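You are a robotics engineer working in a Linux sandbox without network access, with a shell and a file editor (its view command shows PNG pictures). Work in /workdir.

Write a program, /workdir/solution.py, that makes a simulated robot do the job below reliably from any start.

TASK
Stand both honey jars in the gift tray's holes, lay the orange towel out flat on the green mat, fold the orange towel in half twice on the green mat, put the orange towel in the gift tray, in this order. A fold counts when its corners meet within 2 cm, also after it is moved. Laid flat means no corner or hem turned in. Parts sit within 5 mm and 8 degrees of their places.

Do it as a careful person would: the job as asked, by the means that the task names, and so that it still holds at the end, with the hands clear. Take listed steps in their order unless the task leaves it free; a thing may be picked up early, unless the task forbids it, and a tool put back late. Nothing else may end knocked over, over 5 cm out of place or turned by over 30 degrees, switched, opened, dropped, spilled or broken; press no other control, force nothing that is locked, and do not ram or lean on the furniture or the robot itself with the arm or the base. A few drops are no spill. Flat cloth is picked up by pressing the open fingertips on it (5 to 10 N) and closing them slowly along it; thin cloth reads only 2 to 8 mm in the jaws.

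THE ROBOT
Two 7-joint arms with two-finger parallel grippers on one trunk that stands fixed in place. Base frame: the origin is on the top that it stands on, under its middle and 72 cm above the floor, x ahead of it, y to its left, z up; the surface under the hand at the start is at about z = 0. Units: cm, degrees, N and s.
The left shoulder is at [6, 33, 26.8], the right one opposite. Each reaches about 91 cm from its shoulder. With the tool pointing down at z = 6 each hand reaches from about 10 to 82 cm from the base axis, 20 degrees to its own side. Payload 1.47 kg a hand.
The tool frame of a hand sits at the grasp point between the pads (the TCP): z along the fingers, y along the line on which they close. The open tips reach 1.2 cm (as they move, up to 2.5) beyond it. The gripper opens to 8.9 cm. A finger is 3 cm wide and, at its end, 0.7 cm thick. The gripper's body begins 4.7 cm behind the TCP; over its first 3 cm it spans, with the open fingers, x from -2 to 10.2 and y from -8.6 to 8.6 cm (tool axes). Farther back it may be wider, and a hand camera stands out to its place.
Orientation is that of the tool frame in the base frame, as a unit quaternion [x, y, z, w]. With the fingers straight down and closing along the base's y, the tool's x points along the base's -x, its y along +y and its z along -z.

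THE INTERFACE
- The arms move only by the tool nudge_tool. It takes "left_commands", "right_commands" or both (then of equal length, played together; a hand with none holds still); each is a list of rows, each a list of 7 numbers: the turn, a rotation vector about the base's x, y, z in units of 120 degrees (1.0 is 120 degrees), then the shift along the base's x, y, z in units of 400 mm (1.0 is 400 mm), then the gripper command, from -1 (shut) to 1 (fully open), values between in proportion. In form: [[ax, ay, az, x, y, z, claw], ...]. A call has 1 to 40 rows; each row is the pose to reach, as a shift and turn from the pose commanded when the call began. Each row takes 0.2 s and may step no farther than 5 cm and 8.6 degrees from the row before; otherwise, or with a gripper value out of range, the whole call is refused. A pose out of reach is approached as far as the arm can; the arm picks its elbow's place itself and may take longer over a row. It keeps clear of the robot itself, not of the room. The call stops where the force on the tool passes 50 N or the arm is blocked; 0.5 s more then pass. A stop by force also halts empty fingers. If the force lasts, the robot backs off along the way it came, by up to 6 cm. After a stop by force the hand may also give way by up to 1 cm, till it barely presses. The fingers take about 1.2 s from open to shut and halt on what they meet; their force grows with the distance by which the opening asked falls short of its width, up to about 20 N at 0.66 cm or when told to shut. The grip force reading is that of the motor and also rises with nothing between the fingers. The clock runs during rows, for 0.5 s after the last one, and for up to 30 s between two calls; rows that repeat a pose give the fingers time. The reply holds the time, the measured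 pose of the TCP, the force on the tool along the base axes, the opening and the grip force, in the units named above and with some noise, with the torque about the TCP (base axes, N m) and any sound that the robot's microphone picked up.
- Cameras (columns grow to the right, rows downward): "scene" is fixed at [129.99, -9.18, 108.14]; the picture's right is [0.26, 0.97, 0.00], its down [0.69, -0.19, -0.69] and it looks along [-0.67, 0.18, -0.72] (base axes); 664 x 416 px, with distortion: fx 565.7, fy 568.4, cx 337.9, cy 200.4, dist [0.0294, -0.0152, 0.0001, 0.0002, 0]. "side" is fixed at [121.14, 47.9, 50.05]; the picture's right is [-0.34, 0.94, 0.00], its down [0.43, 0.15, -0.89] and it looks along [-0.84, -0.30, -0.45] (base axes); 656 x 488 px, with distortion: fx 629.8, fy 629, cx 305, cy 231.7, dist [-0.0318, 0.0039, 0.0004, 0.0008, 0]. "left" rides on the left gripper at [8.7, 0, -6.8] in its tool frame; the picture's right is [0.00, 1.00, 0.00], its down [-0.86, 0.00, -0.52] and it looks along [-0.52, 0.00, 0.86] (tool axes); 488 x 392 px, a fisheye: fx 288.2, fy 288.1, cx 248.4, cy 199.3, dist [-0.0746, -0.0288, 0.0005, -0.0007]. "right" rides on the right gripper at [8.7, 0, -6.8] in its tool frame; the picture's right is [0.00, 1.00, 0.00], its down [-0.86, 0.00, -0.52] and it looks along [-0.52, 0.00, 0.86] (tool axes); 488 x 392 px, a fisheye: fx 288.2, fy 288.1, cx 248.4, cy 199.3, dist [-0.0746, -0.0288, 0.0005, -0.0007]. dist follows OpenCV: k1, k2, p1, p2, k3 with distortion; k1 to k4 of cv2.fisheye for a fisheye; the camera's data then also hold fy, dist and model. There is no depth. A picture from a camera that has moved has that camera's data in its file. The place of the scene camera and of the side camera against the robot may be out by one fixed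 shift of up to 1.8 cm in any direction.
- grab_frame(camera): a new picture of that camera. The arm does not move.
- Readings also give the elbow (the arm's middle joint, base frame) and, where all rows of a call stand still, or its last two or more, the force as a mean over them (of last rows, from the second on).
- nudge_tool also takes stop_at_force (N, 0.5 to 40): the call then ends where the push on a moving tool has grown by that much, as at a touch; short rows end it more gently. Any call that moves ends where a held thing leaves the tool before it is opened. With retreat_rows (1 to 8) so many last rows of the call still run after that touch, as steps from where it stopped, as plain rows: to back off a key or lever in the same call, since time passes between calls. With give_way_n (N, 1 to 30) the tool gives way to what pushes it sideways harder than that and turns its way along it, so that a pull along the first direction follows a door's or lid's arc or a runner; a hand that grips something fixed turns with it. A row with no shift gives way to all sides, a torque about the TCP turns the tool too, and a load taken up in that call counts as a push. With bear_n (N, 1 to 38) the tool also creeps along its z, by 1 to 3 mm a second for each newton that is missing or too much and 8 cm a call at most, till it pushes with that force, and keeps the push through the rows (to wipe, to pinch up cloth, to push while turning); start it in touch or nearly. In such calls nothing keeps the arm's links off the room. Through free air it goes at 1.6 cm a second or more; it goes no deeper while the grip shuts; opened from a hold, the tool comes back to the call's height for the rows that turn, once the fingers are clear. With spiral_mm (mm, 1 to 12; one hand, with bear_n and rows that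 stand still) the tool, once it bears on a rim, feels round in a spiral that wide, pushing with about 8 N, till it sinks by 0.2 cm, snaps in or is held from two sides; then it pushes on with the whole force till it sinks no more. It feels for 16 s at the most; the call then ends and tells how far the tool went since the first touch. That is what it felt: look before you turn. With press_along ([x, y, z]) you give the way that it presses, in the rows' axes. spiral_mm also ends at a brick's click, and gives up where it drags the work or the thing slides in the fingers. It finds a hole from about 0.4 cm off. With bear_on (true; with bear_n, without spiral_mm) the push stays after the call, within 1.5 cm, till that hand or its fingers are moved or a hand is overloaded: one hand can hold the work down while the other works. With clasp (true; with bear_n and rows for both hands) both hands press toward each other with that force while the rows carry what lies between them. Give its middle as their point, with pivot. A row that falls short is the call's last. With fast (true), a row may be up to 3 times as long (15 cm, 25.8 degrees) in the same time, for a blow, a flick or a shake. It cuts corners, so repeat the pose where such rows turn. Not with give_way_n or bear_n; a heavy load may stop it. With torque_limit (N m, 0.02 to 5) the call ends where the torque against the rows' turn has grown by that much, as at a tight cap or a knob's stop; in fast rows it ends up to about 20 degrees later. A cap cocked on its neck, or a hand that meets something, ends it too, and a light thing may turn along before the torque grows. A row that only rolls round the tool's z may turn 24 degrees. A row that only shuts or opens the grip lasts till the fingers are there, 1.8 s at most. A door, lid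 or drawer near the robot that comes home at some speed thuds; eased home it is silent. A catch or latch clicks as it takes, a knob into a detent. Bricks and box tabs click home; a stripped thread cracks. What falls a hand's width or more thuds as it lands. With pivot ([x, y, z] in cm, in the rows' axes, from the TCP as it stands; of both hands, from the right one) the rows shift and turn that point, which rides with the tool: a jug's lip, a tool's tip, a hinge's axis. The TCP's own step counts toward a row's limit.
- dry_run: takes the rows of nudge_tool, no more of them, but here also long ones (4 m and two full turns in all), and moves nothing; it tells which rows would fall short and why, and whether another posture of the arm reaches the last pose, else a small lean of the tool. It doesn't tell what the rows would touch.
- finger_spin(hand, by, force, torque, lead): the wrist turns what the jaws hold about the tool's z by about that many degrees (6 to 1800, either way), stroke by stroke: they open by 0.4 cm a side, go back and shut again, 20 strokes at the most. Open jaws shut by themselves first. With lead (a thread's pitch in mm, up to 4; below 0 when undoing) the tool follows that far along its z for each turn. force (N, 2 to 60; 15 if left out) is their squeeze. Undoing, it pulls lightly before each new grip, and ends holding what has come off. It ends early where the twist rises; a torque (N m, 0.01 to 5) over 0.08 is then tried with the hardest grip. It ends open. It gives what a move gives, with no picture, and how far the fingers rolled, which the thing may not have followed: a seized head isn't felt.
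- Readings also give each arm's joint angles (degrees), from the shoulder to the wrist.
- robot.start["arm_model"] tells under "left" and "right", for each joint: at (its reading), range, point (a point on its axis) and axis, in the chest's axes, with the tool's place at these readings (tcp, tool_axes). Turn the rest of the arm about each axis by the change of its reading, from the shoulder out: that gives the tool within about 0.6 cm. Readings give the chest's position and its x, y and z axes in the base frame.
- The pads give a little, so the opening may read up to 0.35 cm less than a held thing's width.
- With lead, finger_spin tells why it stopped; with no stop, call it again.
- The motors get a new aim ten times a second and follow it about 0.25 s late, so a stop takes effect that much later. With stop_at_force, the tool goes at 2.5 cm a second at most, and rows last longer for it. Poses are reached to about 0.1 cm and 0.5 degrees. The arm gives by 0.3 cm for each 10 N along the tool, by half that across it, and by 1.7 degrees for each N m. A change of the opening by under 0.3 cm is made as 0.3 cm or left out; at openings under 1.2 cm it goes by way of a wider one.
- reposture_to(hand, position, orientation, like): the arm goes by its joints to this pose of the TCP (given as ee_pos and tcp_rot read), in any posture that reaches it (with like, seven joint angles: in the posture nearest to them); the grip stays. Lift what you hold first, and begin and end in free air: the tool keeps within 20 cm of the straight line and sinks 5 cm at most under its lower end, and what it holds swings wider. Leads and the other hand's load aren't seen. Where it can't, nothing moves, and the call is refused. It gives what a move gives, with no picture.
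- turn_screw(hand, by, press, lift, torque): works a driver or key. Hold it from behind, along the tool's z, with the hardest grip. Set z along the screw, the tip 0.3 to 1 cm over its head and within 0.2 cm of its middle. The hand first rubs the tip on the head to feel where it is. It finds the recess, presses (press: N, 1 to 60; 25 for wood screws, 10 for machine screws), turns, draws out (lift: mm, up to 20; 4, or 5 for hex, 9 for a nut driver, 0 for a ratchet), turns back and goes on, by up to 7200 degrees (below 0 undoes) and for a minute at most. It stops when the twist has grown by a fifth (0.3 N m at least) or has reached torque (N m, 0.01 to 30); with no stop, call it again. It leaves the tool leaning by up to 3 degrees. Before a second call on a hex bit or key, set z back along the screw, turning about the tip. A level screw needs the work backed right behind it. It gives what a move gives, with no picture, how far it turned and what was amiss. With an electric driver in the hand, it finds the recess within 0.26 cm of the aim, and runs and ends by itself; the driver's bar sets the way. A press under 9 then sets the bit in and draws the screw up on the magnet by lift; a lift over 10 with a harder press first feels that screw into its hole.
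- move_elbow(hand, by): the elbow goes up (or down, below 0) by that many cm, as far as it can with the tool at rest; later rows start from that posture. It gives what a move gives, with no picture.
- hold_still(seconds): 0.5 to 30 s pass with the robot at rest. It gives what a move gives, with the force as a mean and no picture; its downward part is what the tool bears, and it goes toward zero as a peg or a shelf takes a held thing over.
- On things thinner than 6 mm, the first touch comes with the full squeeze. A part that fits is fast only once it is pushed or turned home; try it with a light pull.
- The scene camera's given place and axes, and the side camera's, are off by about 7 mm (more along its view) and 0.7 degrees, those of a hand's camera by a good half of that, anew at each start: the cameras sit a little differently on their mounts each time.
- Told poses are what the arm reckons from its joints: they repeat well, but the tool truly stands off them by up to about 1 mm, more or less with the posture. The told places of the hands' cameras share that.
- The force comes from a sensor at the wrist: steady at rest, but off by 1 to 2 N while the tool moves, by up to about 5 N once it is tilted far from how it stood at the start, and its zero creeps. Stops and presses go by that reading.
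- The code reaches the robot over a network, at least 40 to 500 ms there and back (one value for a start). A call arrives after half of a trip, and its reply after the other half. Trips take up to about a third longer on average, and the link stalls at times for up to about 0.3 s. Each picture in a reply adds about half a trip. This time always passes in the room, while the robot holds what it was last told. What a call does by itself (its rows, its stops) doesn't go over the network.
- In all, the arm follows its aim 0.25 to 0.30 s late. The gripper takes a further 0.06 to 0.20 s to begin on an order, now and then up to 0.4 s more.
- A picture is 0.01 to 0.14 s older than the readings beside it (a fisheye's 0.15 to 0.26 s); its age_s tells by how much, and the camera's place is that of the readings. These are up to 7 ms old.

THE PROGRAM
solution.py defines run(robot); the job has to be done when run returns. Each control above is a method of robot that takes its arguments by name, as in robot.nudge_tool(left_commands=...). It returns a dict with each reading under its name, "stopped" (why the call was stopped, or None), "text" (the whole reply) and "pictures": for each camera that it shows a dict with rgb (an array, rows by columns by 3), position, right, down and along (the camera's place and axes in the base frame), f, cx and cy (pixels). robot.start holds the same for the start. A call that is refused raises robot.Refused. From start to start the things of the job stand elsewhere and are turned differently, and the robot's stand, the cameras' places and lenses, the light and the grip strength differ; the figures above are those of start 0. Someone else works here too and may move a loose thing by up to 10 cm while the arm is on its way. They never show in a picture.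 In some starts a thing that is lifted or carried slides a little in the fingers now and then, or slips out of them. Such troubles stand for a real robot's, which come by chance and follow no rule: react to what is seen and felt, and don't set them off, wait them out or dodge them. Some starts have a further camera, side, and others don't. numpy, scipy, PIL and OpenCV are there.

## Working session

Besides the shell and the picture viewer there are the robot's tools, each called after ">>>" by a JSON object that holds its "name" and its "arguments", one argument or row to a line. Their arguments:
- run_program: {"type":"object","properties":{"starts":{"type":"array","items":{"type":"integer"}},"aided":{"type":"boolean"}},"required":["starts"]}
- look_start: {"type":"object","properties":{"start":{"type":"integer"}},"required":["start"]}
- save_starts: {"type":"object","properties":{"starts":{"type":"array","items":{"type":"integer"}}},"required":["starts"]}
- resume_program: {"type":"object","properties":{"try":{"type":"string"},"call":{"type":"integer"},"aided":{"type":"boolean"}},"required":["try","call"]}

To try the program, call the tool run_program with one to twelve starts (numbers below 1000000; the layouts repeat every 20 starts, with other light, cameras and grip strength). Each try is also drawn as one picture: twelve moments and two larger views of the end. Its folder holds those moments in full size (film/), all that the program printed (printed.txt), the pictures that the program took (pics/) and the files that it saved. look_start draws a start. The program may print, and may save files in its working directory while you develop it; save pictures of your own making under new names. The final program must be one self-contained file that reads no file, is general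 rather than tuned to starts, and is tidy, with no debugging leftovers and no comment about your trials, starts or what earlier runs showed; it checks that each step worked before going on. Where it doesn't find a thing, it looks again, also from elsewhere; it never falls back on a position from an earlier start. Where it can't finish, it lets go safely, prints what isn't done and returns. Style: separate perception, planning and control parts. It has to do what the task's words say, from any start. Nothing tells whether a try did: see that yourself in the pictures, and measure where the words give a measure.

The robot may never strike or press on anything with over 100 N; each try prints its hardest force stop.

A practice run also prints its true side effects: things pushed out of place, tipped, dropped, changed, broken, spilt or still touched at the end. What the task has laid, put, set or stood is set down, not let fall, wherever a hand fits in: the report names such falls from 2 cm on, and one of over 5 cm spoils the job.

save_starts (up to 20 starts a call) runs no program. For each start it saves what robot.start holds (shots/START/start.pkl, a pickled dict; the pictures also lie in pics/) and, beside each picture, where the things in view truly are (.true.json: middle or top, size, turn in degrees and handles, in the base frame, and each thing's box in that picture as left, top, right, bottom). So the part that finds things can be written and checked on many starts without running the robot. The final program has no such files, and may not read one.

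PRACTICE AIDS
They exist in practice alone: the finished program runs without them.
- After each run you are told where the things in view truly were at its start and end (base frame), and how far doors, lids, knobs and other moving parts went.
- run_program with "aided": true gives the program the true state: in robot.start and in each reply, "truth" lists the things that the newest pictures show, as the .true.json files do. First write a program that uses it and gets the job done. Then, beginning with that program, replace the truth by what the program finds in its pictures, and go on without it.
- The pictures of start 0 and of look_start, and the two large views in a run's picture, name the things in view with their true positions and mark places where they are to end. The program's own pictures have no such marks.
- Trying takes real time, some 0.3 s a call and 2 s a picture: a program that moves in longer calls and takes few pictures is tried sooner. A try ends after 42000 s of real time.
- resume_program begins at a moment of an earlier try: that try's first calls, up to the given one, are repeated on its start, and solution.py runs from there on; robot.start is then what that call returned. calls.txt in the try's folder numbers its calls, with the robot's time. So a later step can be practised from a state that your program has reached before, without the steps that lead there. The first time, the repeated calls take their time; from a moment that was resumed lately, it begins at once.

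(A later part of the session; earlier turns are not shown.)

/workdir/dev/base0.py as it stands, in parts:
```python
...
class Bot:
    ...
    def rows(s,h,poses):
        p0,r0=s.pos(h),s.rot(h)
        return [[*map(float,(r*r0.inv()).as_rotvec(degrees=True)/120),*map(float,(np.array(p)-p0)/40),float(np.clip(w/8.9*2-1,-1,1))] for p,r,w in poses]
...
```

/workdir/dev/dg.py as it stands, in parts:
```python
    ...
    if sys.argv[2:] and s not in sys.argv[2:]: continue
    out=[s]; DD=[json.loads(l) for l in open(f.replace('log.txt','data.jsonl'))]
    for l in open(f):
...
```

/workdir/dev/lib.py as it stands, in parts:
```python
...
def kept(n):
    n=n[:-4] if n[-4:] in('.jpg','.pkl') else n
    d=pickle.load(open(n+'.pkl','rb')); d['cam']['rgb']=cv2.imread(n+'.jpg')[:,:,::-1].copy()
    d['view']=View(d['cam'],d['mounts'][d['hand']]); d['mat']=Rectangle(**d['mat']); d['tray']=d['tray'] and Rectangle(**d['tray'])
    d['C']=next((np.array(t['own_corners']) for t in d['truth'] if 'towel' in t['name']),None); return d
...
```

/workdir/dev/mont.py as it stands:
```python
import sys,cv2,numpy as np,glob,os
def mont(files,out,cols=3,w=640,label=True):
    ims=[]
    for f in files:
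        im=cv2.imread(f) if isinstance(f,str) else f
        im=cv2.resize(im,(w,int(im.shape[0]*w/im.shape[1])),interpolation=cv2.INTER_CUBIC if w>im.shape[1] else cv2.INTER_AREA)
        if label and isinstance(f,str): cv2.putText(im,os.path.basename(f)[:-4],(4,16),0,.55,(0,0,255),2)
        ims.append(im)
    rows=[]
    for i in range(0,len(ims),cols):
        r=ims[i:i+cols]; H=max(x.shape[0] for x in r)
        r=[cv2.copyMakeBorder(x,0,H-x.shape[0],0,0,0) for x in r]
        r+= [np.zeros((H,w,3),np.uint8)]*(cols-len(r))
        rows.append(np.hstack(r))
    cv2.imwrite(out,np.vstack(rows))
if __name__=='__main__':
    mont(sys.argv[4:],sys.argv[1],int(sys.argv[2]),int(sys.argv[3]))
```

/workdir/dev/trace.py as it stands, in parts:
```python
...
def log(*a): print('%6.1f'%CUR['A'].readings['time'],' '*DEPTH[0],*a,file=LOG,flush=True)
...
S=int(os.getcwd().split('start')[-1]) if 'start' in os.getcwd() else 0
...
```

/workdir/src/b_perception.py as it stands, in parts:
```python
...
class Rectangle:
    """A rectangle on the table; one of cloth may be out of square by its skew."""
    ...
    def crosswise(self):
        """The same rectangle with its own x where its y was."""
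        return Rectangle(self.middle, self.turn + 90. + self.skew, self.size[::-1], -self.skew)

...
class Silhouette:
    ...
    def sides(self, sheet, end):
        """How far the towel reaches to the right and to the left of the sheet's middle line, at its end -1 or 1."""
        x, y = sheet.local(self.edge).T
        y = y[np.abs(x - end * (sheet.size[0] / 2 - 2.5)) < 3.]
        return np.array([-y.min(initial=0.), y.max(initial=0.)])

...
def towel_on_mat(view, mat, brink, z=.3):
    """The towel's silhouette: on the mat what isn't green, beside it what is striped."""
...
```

```bash
cd /workdir; for s in 260 267 271 279; do echo == $s; grep -B1 "!! gather" runs/145_start$s/log.txt | cut -c1-200; done; echo; awk '$1>660' runs/145_start260/log.txt | cut -c1-220 | tail -32; grep -n reposture runs/145_start263/log.txt runs/145_start261/log.txt
```

```text
== 260
 370.2    tip [27.4 30.8] [ 0.7 -0.7] l[24.1,20.8,27.4] w8.89 r[46.7,-8.2,8.4] w0.00 C[[27.6,30.9,0.7],[58.2,29.3,0.3],[58.1,-12.6,1.2],[27.2,-12.1,0.1]] o0.99 top1.2 d[30.6,41.9,30.9,43.0,53.1,51.7] 
 385.4    !! gather the fingers are empty l[29.1,29.0,4.5] w0.00 r[46.7,-8.2,8.4] w0.00 C[[27.5,30.9,0.1],[57.9,29.6,0.3],[57.8,-12.2,1.3],[27.0,-11.7,0.1]] o0.97 top1.3 d[30.4,41.8,30.8,42.6,52.7,51.
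--
 536.5    tip [ 25.9 -11.1] [0.7 0.7] l[29.2,28.3,4.4] w0.33 r[24.1,-3.4,27.4] w8.89 C[[57.0,31.4,0.2],[29.2,28.4,1.9],[26.1,-11.3,0.1],[57.1,-11.0,0.8]] o0.98 top3.0 d[28.0,39.9,31.0,42.4,52.7,48.3] 
 552.9    !! gather the fingers are empty l[29.2,28.3,4.4] w0.33 r[27.7,-9.3,4.5] w0.00 C[[56.8,31.2,0.2],[29.2,28.4,1.9],[26.2,-10.9,0.1],[56.5,-11.2,0.7]] o0.96 top3.0 d[27.8,39.5,30.3,42.4,52.0,48.
--
 560.1    tip [ 25.9 -10.8] [0.7 0.7] l[29.2,28.3,4.4] w0.33 r[24.0,-3.4,27.4] w8.89 C[[56.8,31.2,0.2],[29.2,28.4,1.9],[26.2,-10.9,0.1],[56.5,-11.2,0.7]] o0.96 top3.0 d[27.8,39.5,30.3,42.4,52.0,48.1] 
 575.4    !! gather the fingers are empty l[29.2,28.3,4.4] w0.33 r[28.2,-8.4,4.6] w0.00 C[[56.8,31.2,0.2],[29.2,28.4,1.9],[26.5,-10.7,0.1],[56.4,-11.2,0.7]] o0.96 top3.0 d[27.8,39.2,29.9,42.4,51.7,48.
== 267
 437.1        stop: stopped in row 3 (right hand): the held thing left the tool; the commanded pose is now the measured one l[22.4,20.1,4.4] w0.36 r[21.8,-14.7,4.0] w0.00 goal [ 21.8 -14.7   4.7 136. 
 438.4    !! gather the fingers are empty l[22.4,20.1,4.4] w0.36 r[21.8,-14.7,4.7] w0.00 C[[45.9,23.3,-4.9],[22.3,20.0,1.7],[20.1,-19.7,0.1],[45.9,-20.0,-5.9]] o0.83 top3.3 d[24.7,39.8,26.5,43.3,50.4,
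--
 631.5    tip [ 21.  -16.5] [0.7 0.7] l[22.2,21.0,4.6] w0.24 r[24.0,-12.0,27.5] w8.88 C[[21.6,22.3,1.8],[45.1,22.7,-4.4],[46.8,-19.2,-5.7],[20.5,-19.9,1.1]] o0.83 top2.9 d[24.3,42.0,27.2,42.2,49.1,49.
 648.5    !! gather the fingers are empty l[22.2,21.0,4.6] w0.24 r[22.6,-14.8,4.6] w0.07 C[[21.6,22.3,1.8],[45.1,22.7,-4.4],[46.8,-19.2,-5.7],[21.1,-17.3,0.1]] o0.82 top2.9 d[24.3,42.0,26.4,39.6,49.1,
== 271
 514.8    tip [27.3 34. ] [ 0.7 -0.7] l[24.1,24.0,27.3] w8.87 r[46.8,-5.0,8.3] w0.00 C[[27.4,34.2,0.1],[58.0,32.9,1.3],[58.2,-9.4,0.7],[27.3,-9.0,1.1]] o0.98 top1.3 d[30.7,42.3,30.9,43.2,53.4,51.9] m[
 530.1    !! gather the fingers are empty l[29.0,32.2,4.5] w0.11 r[46.8,-5.0,8.3] w0.00 C[[28.8,33.8,1.4],[58.0,33.1,1.3],[58.0,-9.1,0.7],[27.2,-8.8,1.1]] o0.97 top2.6 d[29.2,42.2,30.8,42.6,51.9,52.0]
== 279
 364.1    tip [26.7 -8.9] [0.7 0.7] l[28.8,31.4,4.4] w0.24 r[24.1,-0.0,27.4] w8.89 C[[57.2,34.8,-0.1],[28.3,31.6,1.3],[27.0,-9.1,0.8],[56.1,-8.4,-2.9]] o0.97 top3.0 d[29.1,40.7,29.3,43.3,53.3,48.9] m[
 387.8    !! gather the fingers are empty l[28.8,31.4,4.4] w0.24 r[28.5,-7.1,4.6] w0.04 C[[57.1,34.5,-0.1],[28.3,31.6,1.3],[26.8,-8.8,0.6],[57.0,-8.7,-1.4]] o0.99 top3.0 d[29.0,40.4,30.3,43.2,52.9,49.

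 869.7    stroke  l[30.1,5.7,8.1] w7.44 r[31.0,-51.2,28.0] w8.89 C[[27.9,-4.3,0.6],[30.1,-5.0,0.1],[29.6,-5.2,0.6],[29.2,-5.3,0.9]] o0.27 top2.5 d[2.4,0.7,0.5,1.7,1.9,1.2] m[39.3,2.9]
 879.8    stroke  l[30.0,0.8,7.9] w8.01 r[31.0,-51.2,28.0] w8.89 C[[28.0,-5.0,0.7],[30.2,-5.5,0.1],[29.8,-5.8,0.5],[29.3,-5.8,0.9]] o0.26 top2.5 d[2.3,0.6,0.6,1.5,2.0,1.2] m[39.2,2.6]
 879.8   press_out  l[30.0,0.8,7.9] w8.01 r[31.0,-51.2,28.0] w8.89 C[[28.0,-5.0,0.7],[30.2,-5.5,0.1],[29.8,-5.8,0.5],[29.3,-5.8,0.9]] o0.26 top2.5 d[2.3,0.6,0.6,1.5,2.0,1.2] m[39.2,2.6]
 882.2   rectangle R([38.9  2.6] 2.8 [21.8 16.2] -2.9)
 882.2    sides [8.2 8.1]
 882.2   shortfall 0.76 0.30
 882.2    sides [8.3 8.1]
 882.2   shortfall 0.28 1.07
 882.2   flaw 0.78
 893.2        stop: stopped in row 3 (left hand): the held thing left the tool; the commanded pose is now the measured one l[30.1,5.2,6.6] w7.44 r[31.0,-51.2,28.0] w8.89 goal [ 30.1   5.1   8.1 182.9  -0.2  -0.1   7.5] [
 894.1    stroke  l[30.0,5.2,8.1] w7.44 r[31.0,-51.1,28.0] w8.89 C[[27.8,-4.5,0.7],[30.0,-5.2,0.1],[29.5,-5.4,0.5],[29.1,-5.5,0.9]] o0.27 top2.5 d[2.4,0.7,0.6,1.7,1.9,1.2] m[39.1,2.7]
 904.1    stroke  l[30.1,0.2,8.0] w7.96 r[31.0,-51.2,28.0] w8.89 C[[28.0,-5.0,0.8],[30.2,-5.6,0.1],[29.7,-5.8,0.6],[29.3,-5.8,1.0]] o0.26 top2.6 d[2.4,0.7,0.6,1.5,1.9,1.3] m[39.2,2.6]
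 904.1   press_out  l[30.1,0.2,8.0] w7.96 r[31.0,-51.2,28.0] w8.89 C[[28.0,-5.0,0.8],[30.2,-5.6,0.1],[29.7,-5.8,0.6],[29.3,-5.8,1.0]] o0.26 top2.6 d[2.4,0.7,0.6,1.5,1.9,1.3] m[39.2,2.6]
 906.7   rectangle R([38.9  2.6] 3.1 [21.9 16.2] -2.6)
 906.7    sides [8.2 8.1]
 906.7   shortfall 0.86 0.32
 906.7    sides [8.3 8.1]
 906.7   shortfall 0.30 1.11
 906.7   flaw 0.80
 917.0    stroke  l[29.8,5.1,8.1] w7.48 r[31.0,-51.2,28.0] w8.89 C[[28.0,-5.1,0.8],[30.2,-5.6,0.1],[29.8,-5.9,0.6],[29.3,-5.9,1.0]] o0.26 top2.6 d[2.4,0.7,0.6,1.5,2.0,1.3] m[39.1,2.6]
 927.1    stroke  l[29.9,0.3,8.0] w7.96 r[31.0,-51.2,28.0] w8.89 C[[28.0,-5.4,0.8],[30.2,-5.9,0.1],[29.8,-6.2,0.5],[29.3,-6.2,0.9]] o0.26 top2.5 d[2.4,0.6,0.6,1.5,2.0,1.2] m[39.1,2.4]
 927.1   press_out  l[29.9,0.3,8.0] w7.96 r[31.0,-51.2,28.0] w8.89 C[[28.0,-5.4,0.8],[30.2,-5.9,0.1],[29.8,-6.2,0.5],[29.3,-6.2,0.9]] o0.26 top2.5 d[2.4,0.6,0.6,1.5,2.0,1.2] m[39.1,2.4]
 929.5   rectangle R([38.9  2.4] 4.0 [22.  16.2] -2.8)
 929.5    sides [8.2 8.1]
 929.5   shortfall 0.80 0.40
 929.5    sides [8.3 8.2]
 929.5   shortfall 0.28 1.09
 929.5   flaw 0.72
 929.5  fold_twice R([38.9  2.4] 4.0 [22.  16.2] -2.8) l[32.0,3.4,19.0] w8.84 r[31.0,-51.1,28.0] w8.89 C[[28.0,-5.4,0.8],[30.2,-5.9,0.1],[29.8,-6.2,0.5],[29.3,-6.2,0.9]] o0.26 top2.5 d[2.4,0.6,0.6,1.5,2.0,1.2] m[39.1,2.4
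 929.5  pack  skipped C[[28.0,-5.4,0.8],[30.2,-5.9,0.1],[29.8,-6.2,0.5],[29.3,-6.2,0.9]] o0.26 top2.5 d[2.4,0.6,0.6,1.5,2.0,1.2] m[39.1,2.4]
 935.6  free_hands  l[31.0,51.2,28.0] w8.84 r[31.0,-51.1,28.0] w8.89 C[[28.0,-5.4,0.8],[30.2,-5.9,0.1],[29.8,-6.2,0.5],[29.3,-6.2,0.9]] o0.26 top2.5 d[2.4,0.6,0.6,1.5,2.0,1.2] m[39.1,2.4]
 935.6  END l[31.0,51.2,28.0] w8.84 r[31.0,-51.1,28.0] w8.89 C[[28.0,-5.4,0.8],[30.2,-5.9,0.1],[29.8,-6.2,0.5],[29.3,-6.2,0.9]] o0.26 top2.5 d[2.4,0.6,0.6,1.5,2.0,1.2] m[39.1,2.4] cpu 14
runs/145_start263/log.txt:1:   0.0   reposture right [  83  -17  -51  120  -14   71 -142]
runs/145_start263/log.txt:2:   3.5   reposture left [  64  -43  -36  126  -24   90 -144]
runs/145_start263/log.txt:34: 272.7     reposture right [-138   65  132  134  -43   98   10]
runs/145_start263/log.txt:89: 658.3    reposture left [ 13 -44 -36 137 -24  81 -11]
runs/145_start263/log.txt:112: 755.5   reposture left [  9 -42 -34 138 -22  80 -13]
runs/145_start263/log.txt:113: 756.9   reposture right [ 76 -98 -40 130 -60 132  34]
runs/145_start261/log.txt:1:   0.0   reposture right [  30    2    5  107    0   71 -145]
runs/145_start261/log.txt:2:   3.5   reposture left [  63  -42  -44  131  -28   83 -149]
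runs/145_start261/log.txt:27: 172.4   reposture right [-74 -39  29 138  18  79 -55]
runs/145_start261/log.txt:117: 805.9    reposture left [  8 -42 -33 138 -21  80 -14]
runs/145_start261/log.txt:140: 890.0   reposture left [  4 -40 -30 138 -20  79 -16]
runs/145_start261/log.txt:141: 891.2   reposture right [ 76 -98 -40 130 -59 132  34]
```

```bash
cd /workdir; for f in runs/14[45]_start*/log.txt; do echo -n "$(echo $f | cut -c6-17): "; grep -B12 " fold R" $f | grep -E "reposture| fold R" | awk '{ if ($2=="fold") printf "F | "; else {printf "%s", substr($3,1,1); for(i=4;i<=NF;i++) printf " %s",$i; printf " "} }' | cut -c1-200; echo; done; diff /tmp/src144/d_control.py src/d_control.py; diff /tmp/src144/c_planning.py src/c_planning.py; grep -l "fold.* fell short" runs/1[23]*/log.txt
```

```text
144_start241: l [ 16 -46 -38 137 -26 82 -9] r [ 16 -46 -38 137 -27 82 -9] F | l [ 5 -41 -31 138 -20 79 -16] F | 

144_start242: l [ 6 -41 -32 138 -21 79 -15] r [ 26 -52 -43 136 -33 87 -2] F | 

144_start244: l [ 15 -45 -38 137 -26 82 -10] r [ 27 -52 -44 136 -33 88 -1] F | l [ 10 -42 -35 137 -23 81 -12] F | 

144_start246: l [ 8 -42 -33 138 -22 80 -14] r [ 26 -51 -43 136 -32 87 -2] F | l [ 11 -43 -35 137 -23 81 -12] F | 

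144_start247: l [ 28 -53 -44 136 -34 88 0] r [ 33 -57 -46 136 -37 91 3] F | l [ 17 -46 -39 137 -26 83 -9] r [ 13 -44 -36 138 -25 81 -10] F | 

144_start248: l [ 16 -45 -38 137 -26 83 -9] r [ 16 -46 -38 137 -27 83 -9] F | l [ 4 -40 -31 138 -20 79 -16] F | l [ 16 -45 -38 137 -26 82 -9] r [ 17 -46 -38 137 -27 83 -9] F | l [ 4 -40 -30 138 -20 79 -16] F | l [ 

144_start249: l [ 13 -44 -36 137 -25 82 -11] r [ 30 -55 -45 136 -35 89 0] F | l [ 7 -41 -32 138 -21 79 -15] F | 

144_start250: l [ 18 -46 -39 137 -27 83 -8] r [ 17 -46 -39 137 -27 83 -9] F | l [ 4 -40 -31 138 -20 79 -16] F | 

144_start252: l [ 15 -44 -38 137 -25 82 -10] r [ 27 -52 -44 136 -33 87 -2] F | l [ 10 -42 -34 137 -23 81 -13] F | 

144_start253: l [ 17 -46 -39 137 -27 83 -8] r [ 16 -46 -38 137 -27 82 -9] F | l [ 9 -42 -34 137 -22 80 -14] r [ 16 -46 -38 137 -26 82 -9] F | l [ 4 -40 -30 138 -20 79 -16] F | 

144_start256: l [ 33 -57 -46 135 -37 91 3] r [ 46 -69 -48 134 -46 102 13] F | l [ 10 -42 -34 137 -23 81 -12] r [ 14 -44 -37 137 -25 82 -10] F | 

144_start257: r [ 18 -47 -40 137 -28 83 -8] l [ 32 -56 -46 136 -36 90 2] r [ 35 -59 -47 135 -39 93 5] F | 

145_start260: l [ 12 -43 -36 137 -24 81 -12] r [ 17 -46 -38 137 -27 83 -8] F | l [ 12 -44 -36 138 -24 81 -12] F | 

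145_start261: l [ 8 -42 -33 138 -21 80 -14] F | 

145_start262: l [ 14 -44 -36 138 -25 81 -10] r [ 26 -51 -43 136 -32 87 -3] F | 

145_start263: l [ 13 -44 -36 137 -24 81 -11] F | 

145_start267: l [ 26 -51 -43 136 -32 87 -3] r [ 58 -82 -47 132 -52 114 22] F | l [ 12 -43 -35 138 -24 81 -12] r [ 14 -45 -37 137 -25 82 -10] F | 

145_start269: 
145_start271: l [ 7 -41 -32 138 -21 79 -15] r [ 52 -76 -48 133 -49 108 17] F | 

145_start276: 
145_start277: 
145_start279: 
292a293,298
> 
> 
> def regripping_place(sheet, brink):
>     """Where the spread towel has to lie for both hands to reach its near corners."""
>     near = min(brink - 24.5, 27.)
>     return Rectangle(np.array([near + TOWEL_WIDTH / 2, min(sheet.middle[1], 12. if near > 26. else 0.)]), 0., TOWEL_SIZE)
```

```bash
cd /workdir; awk '$1>660 && $1<860' runs/145_start260/log.txt | grep -E "fold|lift_middle|unbend_c|sides|flaw|press_out|height" | cut -c1-230; cat dev/lib.py; cat dev/sil.py | head -40; ls keep | cut -d_ -f1 | uniq -c | tail -20
```

```text
 669.4    flaw 0.58
 692.8    lift_middle  l[26.5,9.3,7.7] w0.29 r[55.4,9.9,7.7] w0.29 C[[25.4,27.6,0.1],[56.3,28.0,0.6],[56.8,-8.3,1.0],[26.1,-9.0,0.1]] o0.85 top6.7 d[30.9,36.3,30.7,36.6,47.7,47.8] m[41.1,9.7]
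 722.0    sides [10.8 10.8]
 722.0    sides [10.8 10.9]
 722.0    flaw 0.37
 722.0    sides [16.  15.9]
 722.0   fold R([43.6  3. ] 0.4 [21.5 31.8] -0.1) l[38.2,3.1,29.0] w8.89 r[31.0,-51.2,28.0] w8.89 C[[54.1,18.5,0.7],[53.9,-12.7,0.8],[54.3,-12.4,0.1],[54.1,18.8,0.6]] o0.51 top1.0 d[31.2,0.9,31.2,0.3,30.9,31.5] m[43.9,3.1]
 739.4   unbend_corners  l[52.6,17.3,8.2] w4.75 r[52.8,-11.2,8.2] w4.75 C[[54.6,18.9,0.4],[54.2,-12.8,0.7],[54.7,-12.6,0.1],[54.7,19.1,0.3]] o0.52 top1.1 d[31.7,0.8,31.7,0.2,31.5,31.9] m[44.2,3.1]
 767.3    lift_middle  l[35.0,2.7,7.7] w0.35 r[53.2,3.4,7.8] w0.48 C[[55.9,14.2,0.3],[54.1,-8.7,0.7],[54.6,-8.7,0.1],[55.2,15.3,0.5]] o0.38 top7.1 d[23.0,0.8,24.0,1.3,22.9,24.0] m[44.6,3.2]
 794.0   fold R([46.1 -0.4] 2.8 [16.3 22.8] -1.6) l[41.0,-0.0,18.8] w8.89 r[31.0,-51.1,28.0] w8.84 C[[52.3,-12.3,0.3],[54.0,-9.8,0.1],[54.2,-10.3,0.7],[54.1,-10.6,1.3]] o0.27 top2.2 d[3.0,0.8,0.7,2.7,2.8,1.4] m[46.2,-0.4]
 823.4   press_out  l[31.1,51.1,28.0] w8.89 r[48.0,-9.7,7.8] w8.01 C[[53.7,-11.7,0.6],[54.4,-9.6,0.1],[54.6,-10.0,0.5],[54.6,-10.5,0.8]] o0.27 top2.5 d[2.3,0.6,0.6,1.5,1.9,1.2] m[46.5,-0.3]
 854.8    height 0.68 C[[27.8,-4.1,0.6],[30.1,-5.0,0.1],[29.6,-5.2,0.6],[29.2,-5.2,1.0]] o0.27 top2.5 d[2.5,0.7,0.6,1.8,2.1,1.3] m[39.3,2.9]
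 859.6    sides [8.2 8.1]
 859.6    sides [8.3 8.2]
 859.6   flaw 0.99
import glob,json,sys,os,time
for f in ('a_head','b_perception','c_planning','d_control'):
    if os.path.exists(f'/workdir/src/{f}.py'): exec(open(f'/workdir/src/{f}.py').read())
sys.path.insert(0,'/workdir/dev')
from mont import mont
def load(path):
    d=json.load(open(path[:-4]+'.json')); d['rgb']=cv2.imread(path)[:,:,::-1].copy(); return d
def truth(s):
    T=[]
    for f in glob.glob(f'/workdir/shots/{s%20}/pics/*.true.json'): T+=json.load(open(f))['things']
    g=lambda n,k:[np.array(x) for x in {tuple(t[k][:2]) for t in T if n in t['name'] and k in t}]
    return dict(mat=g('mat','top')[0],jars=g('jar','centre'),tray=g('tray','centre')[0],heap=g('towel','centre')[0])
def show(plan): 
    im=np.uint8(np.clip(plan.rgb,0,255))[:,:,::-1].copy(); im[~plan.seen]//=3; return im
def px(plan,xy): return tuple(np.round((np.array(xy)-plan.first)/plan.cell).astype(int).tolist())
np.set_printoptions(precision=2,suppress=True,linewidth=200)

import pickle
def kept(n):
    n=n[:-4] if n[-4:] in('.jpg','.pkl') else n
    d=pickle.load(open(n+'.pkl','rb')); d['cam']['rgb']=cv2.imread(n+'.jpg')[:,:,::-1].copy()
    d['view']=View(d['cam'],d['mounts'][d['hand']]); d['mat']=Rectangle(**d['mat']); d['tray']=d['tray'] and Rectangle(**d['tray'])
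    d['C']=next((np.array(t['own_corners']) for t in d['truth'] if 'towel' in t['name']),None); return d
def kept_at(run,s,t): return kept(max(f for f in glob.glob(f'/workdir/keep/{run}_start{s}/*.jpg') if float(os.path.basename(f)[:-4])<=t+1.))
def ray(v,p):
    d=(np.array(p,float)-v.centre)/v.focus; off=np.linalg.norm(d); A=np.linspace(0,1.2,240); return unit(np.r_[d/off*np.tan(np.interp(off,v.bend(A),A)),1.]@v.axes)
def tri(*vp):
    M=[np.eye(3)-np.outer(ray(v,p),ray(v,p)) for v,p in vp]; x=np.linalg.solve(sum(M),sum(m@v.origin for m,(v,p) in zip(M,vp))); return x,np.linalg.norm(M[0]@(x-vp[0][0].origin))
"""sil.py cols w RUN_start:time[:kind] : silhouettes with fitted rectangle; kind 0 flat,1 F1,2 F2"""
LAST=[0]
exec(open('/workdir/dev/lib.py').read())
ims=[]
for a in sys.argv[3:]:
    s,t,*k=a.split(':'); d=kept_at(*s.split('_'),float(t)); k=int(k[0]) if k else 0
    size=np.array([(31.5,43),(21.5,31.5),(15.75,21.5),(21.5,15.75),(21.5,15.75)][k]); z=.6 if k else .3
    if k==4: T=d['tray']; S=towel_in_tray(d['view'],Rectangle(T.place(*COMPARTMENT),T.turn,COMPARTMENT_SIZE)); z=1.1
    else: S=towel_on_mat(d['view'],d['mat'],d['brink'],z)
    R=S.rectangle(size); reach=size.max()/2+4
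    p=Plan(d['view'],R.middle,reach,z,reach/300); im=show(p)
    for q,e in zip(S.edge,R.outside(S.edge)): cv2.circle(im,px(p,q),1 if abs(e)<.8 else 2,(0,255,255) if abs(e)<.8 else (0,0,255),-1)
    cv2.polylines(im,[np.array([px(p,c) for c in R.corners()])],True,(255,0,255),1)
    for q in ([] if d['C'] is None else d['C']): cv2.circle(im,px(p,q[:2]),4,(255,0,0),-1)
    cv2.putText(im,'%s %s f%.1f'%(a,R.size.round(1),S.flaw(R)),(4,20),0,.7,(0,0,255),2); ims.append(im)
mont(ims,'/workdir/dev/m.png',int(sys.argv[1]),int(sys.argv[2]))
      1 125
      1 126
      1 127
      1 128
      1 129
      1 130
      1 131
      1 132
      1 133
      1 134
      1 135
      1 136
      1 137
     12 138
     12 139
      1 140
     12 141
      1 143
     12 144
     10 145
```

```bash
cd /workdir; cat > dev/t41.py <<'E'
exec(open('/workdir/dev/lib.py').read())
import re
from itertools import combinations
for f in sorted(glob.glob('/workdir/runs/1[34]*_start*/log.txt')):
    DD=[json.loads(l) for l in open(f.replace('log.txt','data.jsonl'))]
    L=open(f).read().split('\n'); rows=[]
    for i,l in enumerate(L):
        if ' shortfall ' in l and ' shortfall ' in L[i-2] and i+1<len(L) and ' flaw ' in L[i+1]:
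            t=float(l.split()[0]); sf=[float(x) for x in L[i-2].split()[2:]+l.split()[2:]]
            d=[d for d in DD if d['tag']=='rect' and d['t']<=t+.1][-1]
            if d['R'][1]>30 or not d['C']: continue
            C=np.array(d['C']); D=max(np.linalg.norm(a-b) for a,b in combinations(C,2))
            R=Rectangle(np.array(d['R'][:2]),d['R'][2],np.array(d['R'][3:5]),d['R'][5])
            rows.append((t,D,np.ptp(C,axis=0),sf,d,R))
    for j,(t,D,p,sf,d,R) in enumerate(rows):
        if j+1<len(rows) and rows[j+1][0]<t+40: continue
        k=kept(d['pic']); S=towel_on_mat(k['view'],k['mat'],k['brink'],.6)
        a=S.sides(R.crosswise(),-1); b=S.sides(R.crosswise(),1)
        print(f.split('/')[3],'%5.0f D%.1f'%(t,D),p.round(1),'sf%.2f f%.2f P%.2f'%(max(sf),d['flaw'],np.hypot(max(sf),1.5*d['flaw'])),R.size.round(1),'sk%.1f'%R.skew,'len open %.1f spine %.1f'%(a.sum(),b.sum()))
E
python3 dev/t41.py
```

```text
138_start181   766 D2.3 [1.7 1.7 0.5] sf1.99 f0.64 P2.21 [21.8 16.8] sk0.5 len open 20.2 spine 22.0
138_start183  1204 D2.1 [1.5 1.3 1.4] sf1.05 f0.94 P1.75 [22. 16.] sk-2.0 len open 23.1 spine 21.9
138_start184  1021 D1.9 [1.5 1.  1. ] sf1.12 f0.92 P1.78 [21.7 16.3] sk-5.0 len open 22.4 spine 21.9
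138_start186   572 D1.3 [0.8 1.  0.8] sf1.15 f0.53 P1.40 [22.  16.3] sk-1.4 len open 22.3 spine 22.0
138_start190   719 D1.5 [0.8 1.1 1.1] sf1.13 f0.48 P1.34 [21.8 16.3] sk-2.0 len open 22.5 spine 21.8
138_start194   591 D1.3 [0.6 1.  0.9] sf1.22 f0.54 P1.46 [22.1 16.4] sk-1.1 len open 21.6 spine 22.2
138_start196   564 D1.0 [0.6 0.8 0.9] sf0.91 f0.25 P0.98 [21.8 16.2] sk-0.4 len open 22.1 spine 21.9
138_start197   562 D1.2 [0.7 0.9 1. ] sf1.15 f0.40 P1.30 [21.7 16.3] sk-1.1 len open 22.1 spine 21.7
138_start198   624 D1.3 [0.6 0.6 1.1] sf1.37 f0.30 P1.44 [21.7 16.3] sk-0.5 len open 20.6 spine 21.9
139_start200   578 D1.2 [0.3 0.6 1.2] sf0.87 f0.31 P0.99 [21.8 16.2] sk-0.6 len open 21.4 spine 21.9
139_start201   549 D1.5 [1.  1.  1.1] sf1.04 f0.33 P1.15 [21.9 16.2] sk-1.1 len open 22.4 spine 21.9
139_start202   885 D1.5 [0.9 1.1 0.9] sf1.16 f0.52 P1.39 [21.5 16.3] sk-0.9 len open 20.9 spine 21.6
139_start205   527 D1.1 [0.8 0.8 0.7] sf0.98 f0.47 P1.21 [21.9 16. ] sk1.3 len open 22.7 spine 21.7
139_start207   746 D2.1 [0.6 1.  1.9] sf0.93 f0.36 P1.08 [21.9 16.1] sk-0.8 len open 22.4 spine 22.0
139_start209   657 D1.5 [1.1 1.4 0.7] sf1.27 f0.62 P1.57 [22.1 16.2] sk-1.9 len open 22.6 spine 22.1
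139_start209  2124 D2.0 [0.4 1.4 1.8] sf1.36 f0.30 P1.43 [21.8 16.4] sk0.2 len open 21.7 spine 21.9
139_start211   813 D1.3 [0.9 1.1 0.9] sf1.10 f0.61 P1.43 [21.6 16.3] sk-2.6 len open 22.4 spine 21.7
139_start213   520 D1.3 [1.  0.9 0.7] sf1.17 f0.58 P1.46 [21.8 16.2] sk-2.0 len open 22.3 spine 21.8
139_start213  2048 D3.3 [2.7 1.5 1.6] sf1.42 f1.11 P2.18 [21.9 16.2] sk-5.1 len open 23.2 spine 22.2
139_start214   542 D1.0 [0.4 0.7 0.9] sf1.30 f0.26 P1.36 [21.8 16.4] sk-0.6 len open 20.7 spine 22.0
139_start217   600 D1.1 [0.8 0.7 0.4] sf0.91 f0.29 P1.01 [21.7 16.1] sk0.3 len open 21.7 spine 22.0
139_start219   496 D1.1 [0.8 0.8 0.8] sf1.11 f0.31 P1.20 [21.8 16.2] sk-0.1 len open 22.1 spine 21.8
141_start203   576 D1.3 [0.7 1.  0.9] sf1.10 f0.43 P1.27 [21.9 16.2] sk-1.1 len open 22.2 spine 21.9
141_start204  1136 D2.0 [1.4 1.6 0.8] sf1.15 f0.70 P1.56 [22.1 16.2] sk-1.3 len open 22.8 spine 22.0
141_start204  1807 D2.0 [1.3 1.2 1.6] sf1.17 f0.70 P1.57 [21.9 16.2] sk-2.6 len open 22.4 spine 21.9
141_start208   960 D0.7 [0.5 0.5 0.6] sf0.79 f0.36 P0.95 [22. 16.] sk0.4 len open 22.6 spine 21.9
141_start210  1054 D2.8 [1.6 2.3 0.6] sf2.08 f0.66 P2.30 [21.9 16.3] sk0.8 len open 22.8 spine 21.9
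141_start215   937 D1.6 [1.  1.3 0.7] sf1.15 f0.69 P1.55 [21.6 16. ] sk-3.9 len open 22.4 spine 21.7
141_start218   705 D0.8 [0.6 0.7 0.3] sf0.96 f0.46 P1.18 [21.7 16.1] sk-0.6 len open 21.6 spine 21.8
141_start229   787 D1.4 [0.6 0.9 1. ] sf1.26 f0.46 P1.43 [21.9 16.2] sk-0.5 len open 22.2 spine 21.8
141_start236  1088 D1.2 [1.1 0.7 0.5] sf1.07 f0.54 P1.34 [22.  16.2] sk-1.3 len open 22.1 spine 22.1
144_start241   603 D1.4 [0.9 1.1 0.6] sf1.06 f0.66 P1.45 [21.7 16.3] sk-3.3 len open 22.3 spine 21.8
144_start244   785 D1.4 [1.1 1.  0.6] sf1.09 f0.67 P1.48 [21.9 16.3] sk-1.9 len open 22.2 spine 22.0
144_start246   686 D1.0 [0.4 0.9 0.6] sf1.09 f0.51 P1.34 [21.6 16.4] sk-1.4 len open 21.7 spine 21.8
144_start247   593 D1.0 [0.2 0.7 0.9] sf0.84 f0.29 P0.95 [21.7 16.2] sk0.2 len open 22.0 spine 21.8
144_start248   630 D1.9 [1.6 1.1 0.7] sf1.50 f0.90 P2.02 [22.  16.7] sk-2.3 len open 20.4 spine 22.1
144_start248  1286 D1.3 [0.9 0.8 0.7] sf0.87 f0.61 P1.27 [21.9 16.3] sk-1.4 len open 22.3 spine 22.0
144_start249   650 D1.2 [0.6 1.1 0.9] sf1.05 f0.41 P1.21 [21.9 16.3] sk-1.8 len open 22.3 spine 21.8
144_start250   626 D1.0 [0.4 1.  0.7] sf1.29 f0.24 P1.34 [21.6 16.1] sk-0.6 len open 21.9 spine 21.6
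144_start252   591 D1.2 [0.7 0.9 0.8] sf0.96 f0.42 P1.15 [21.8 16.1] sk-1.1 len open 22.3 spine 21.8
144_start253  1059 D2.0 [1.1 1.4 1.1] sf1.53 f0.79 P1.94 [22.  16.4] sk-1.4 len open 19.6 spine 22.2
144_start256   523 D1.4 [1.2 1.1 0.5] sf0.98 f0.50 P1.23 [21.9 16.2] sk-0.7 len open 22.0 spine 22.2
145_start260   930 D2.4 [2.2 0.8 0.8] sf1.09 f0.72 P1.53 [22.  16.2] sk-2.8 len open 22.8 spine 22.3
145_start267  1008 D1.2 [0.6 1.  0.7] sf1.07 f0.58 P1.38 [21.7 16.2] sk-2.3 len open 22.2 spine 21.8
```

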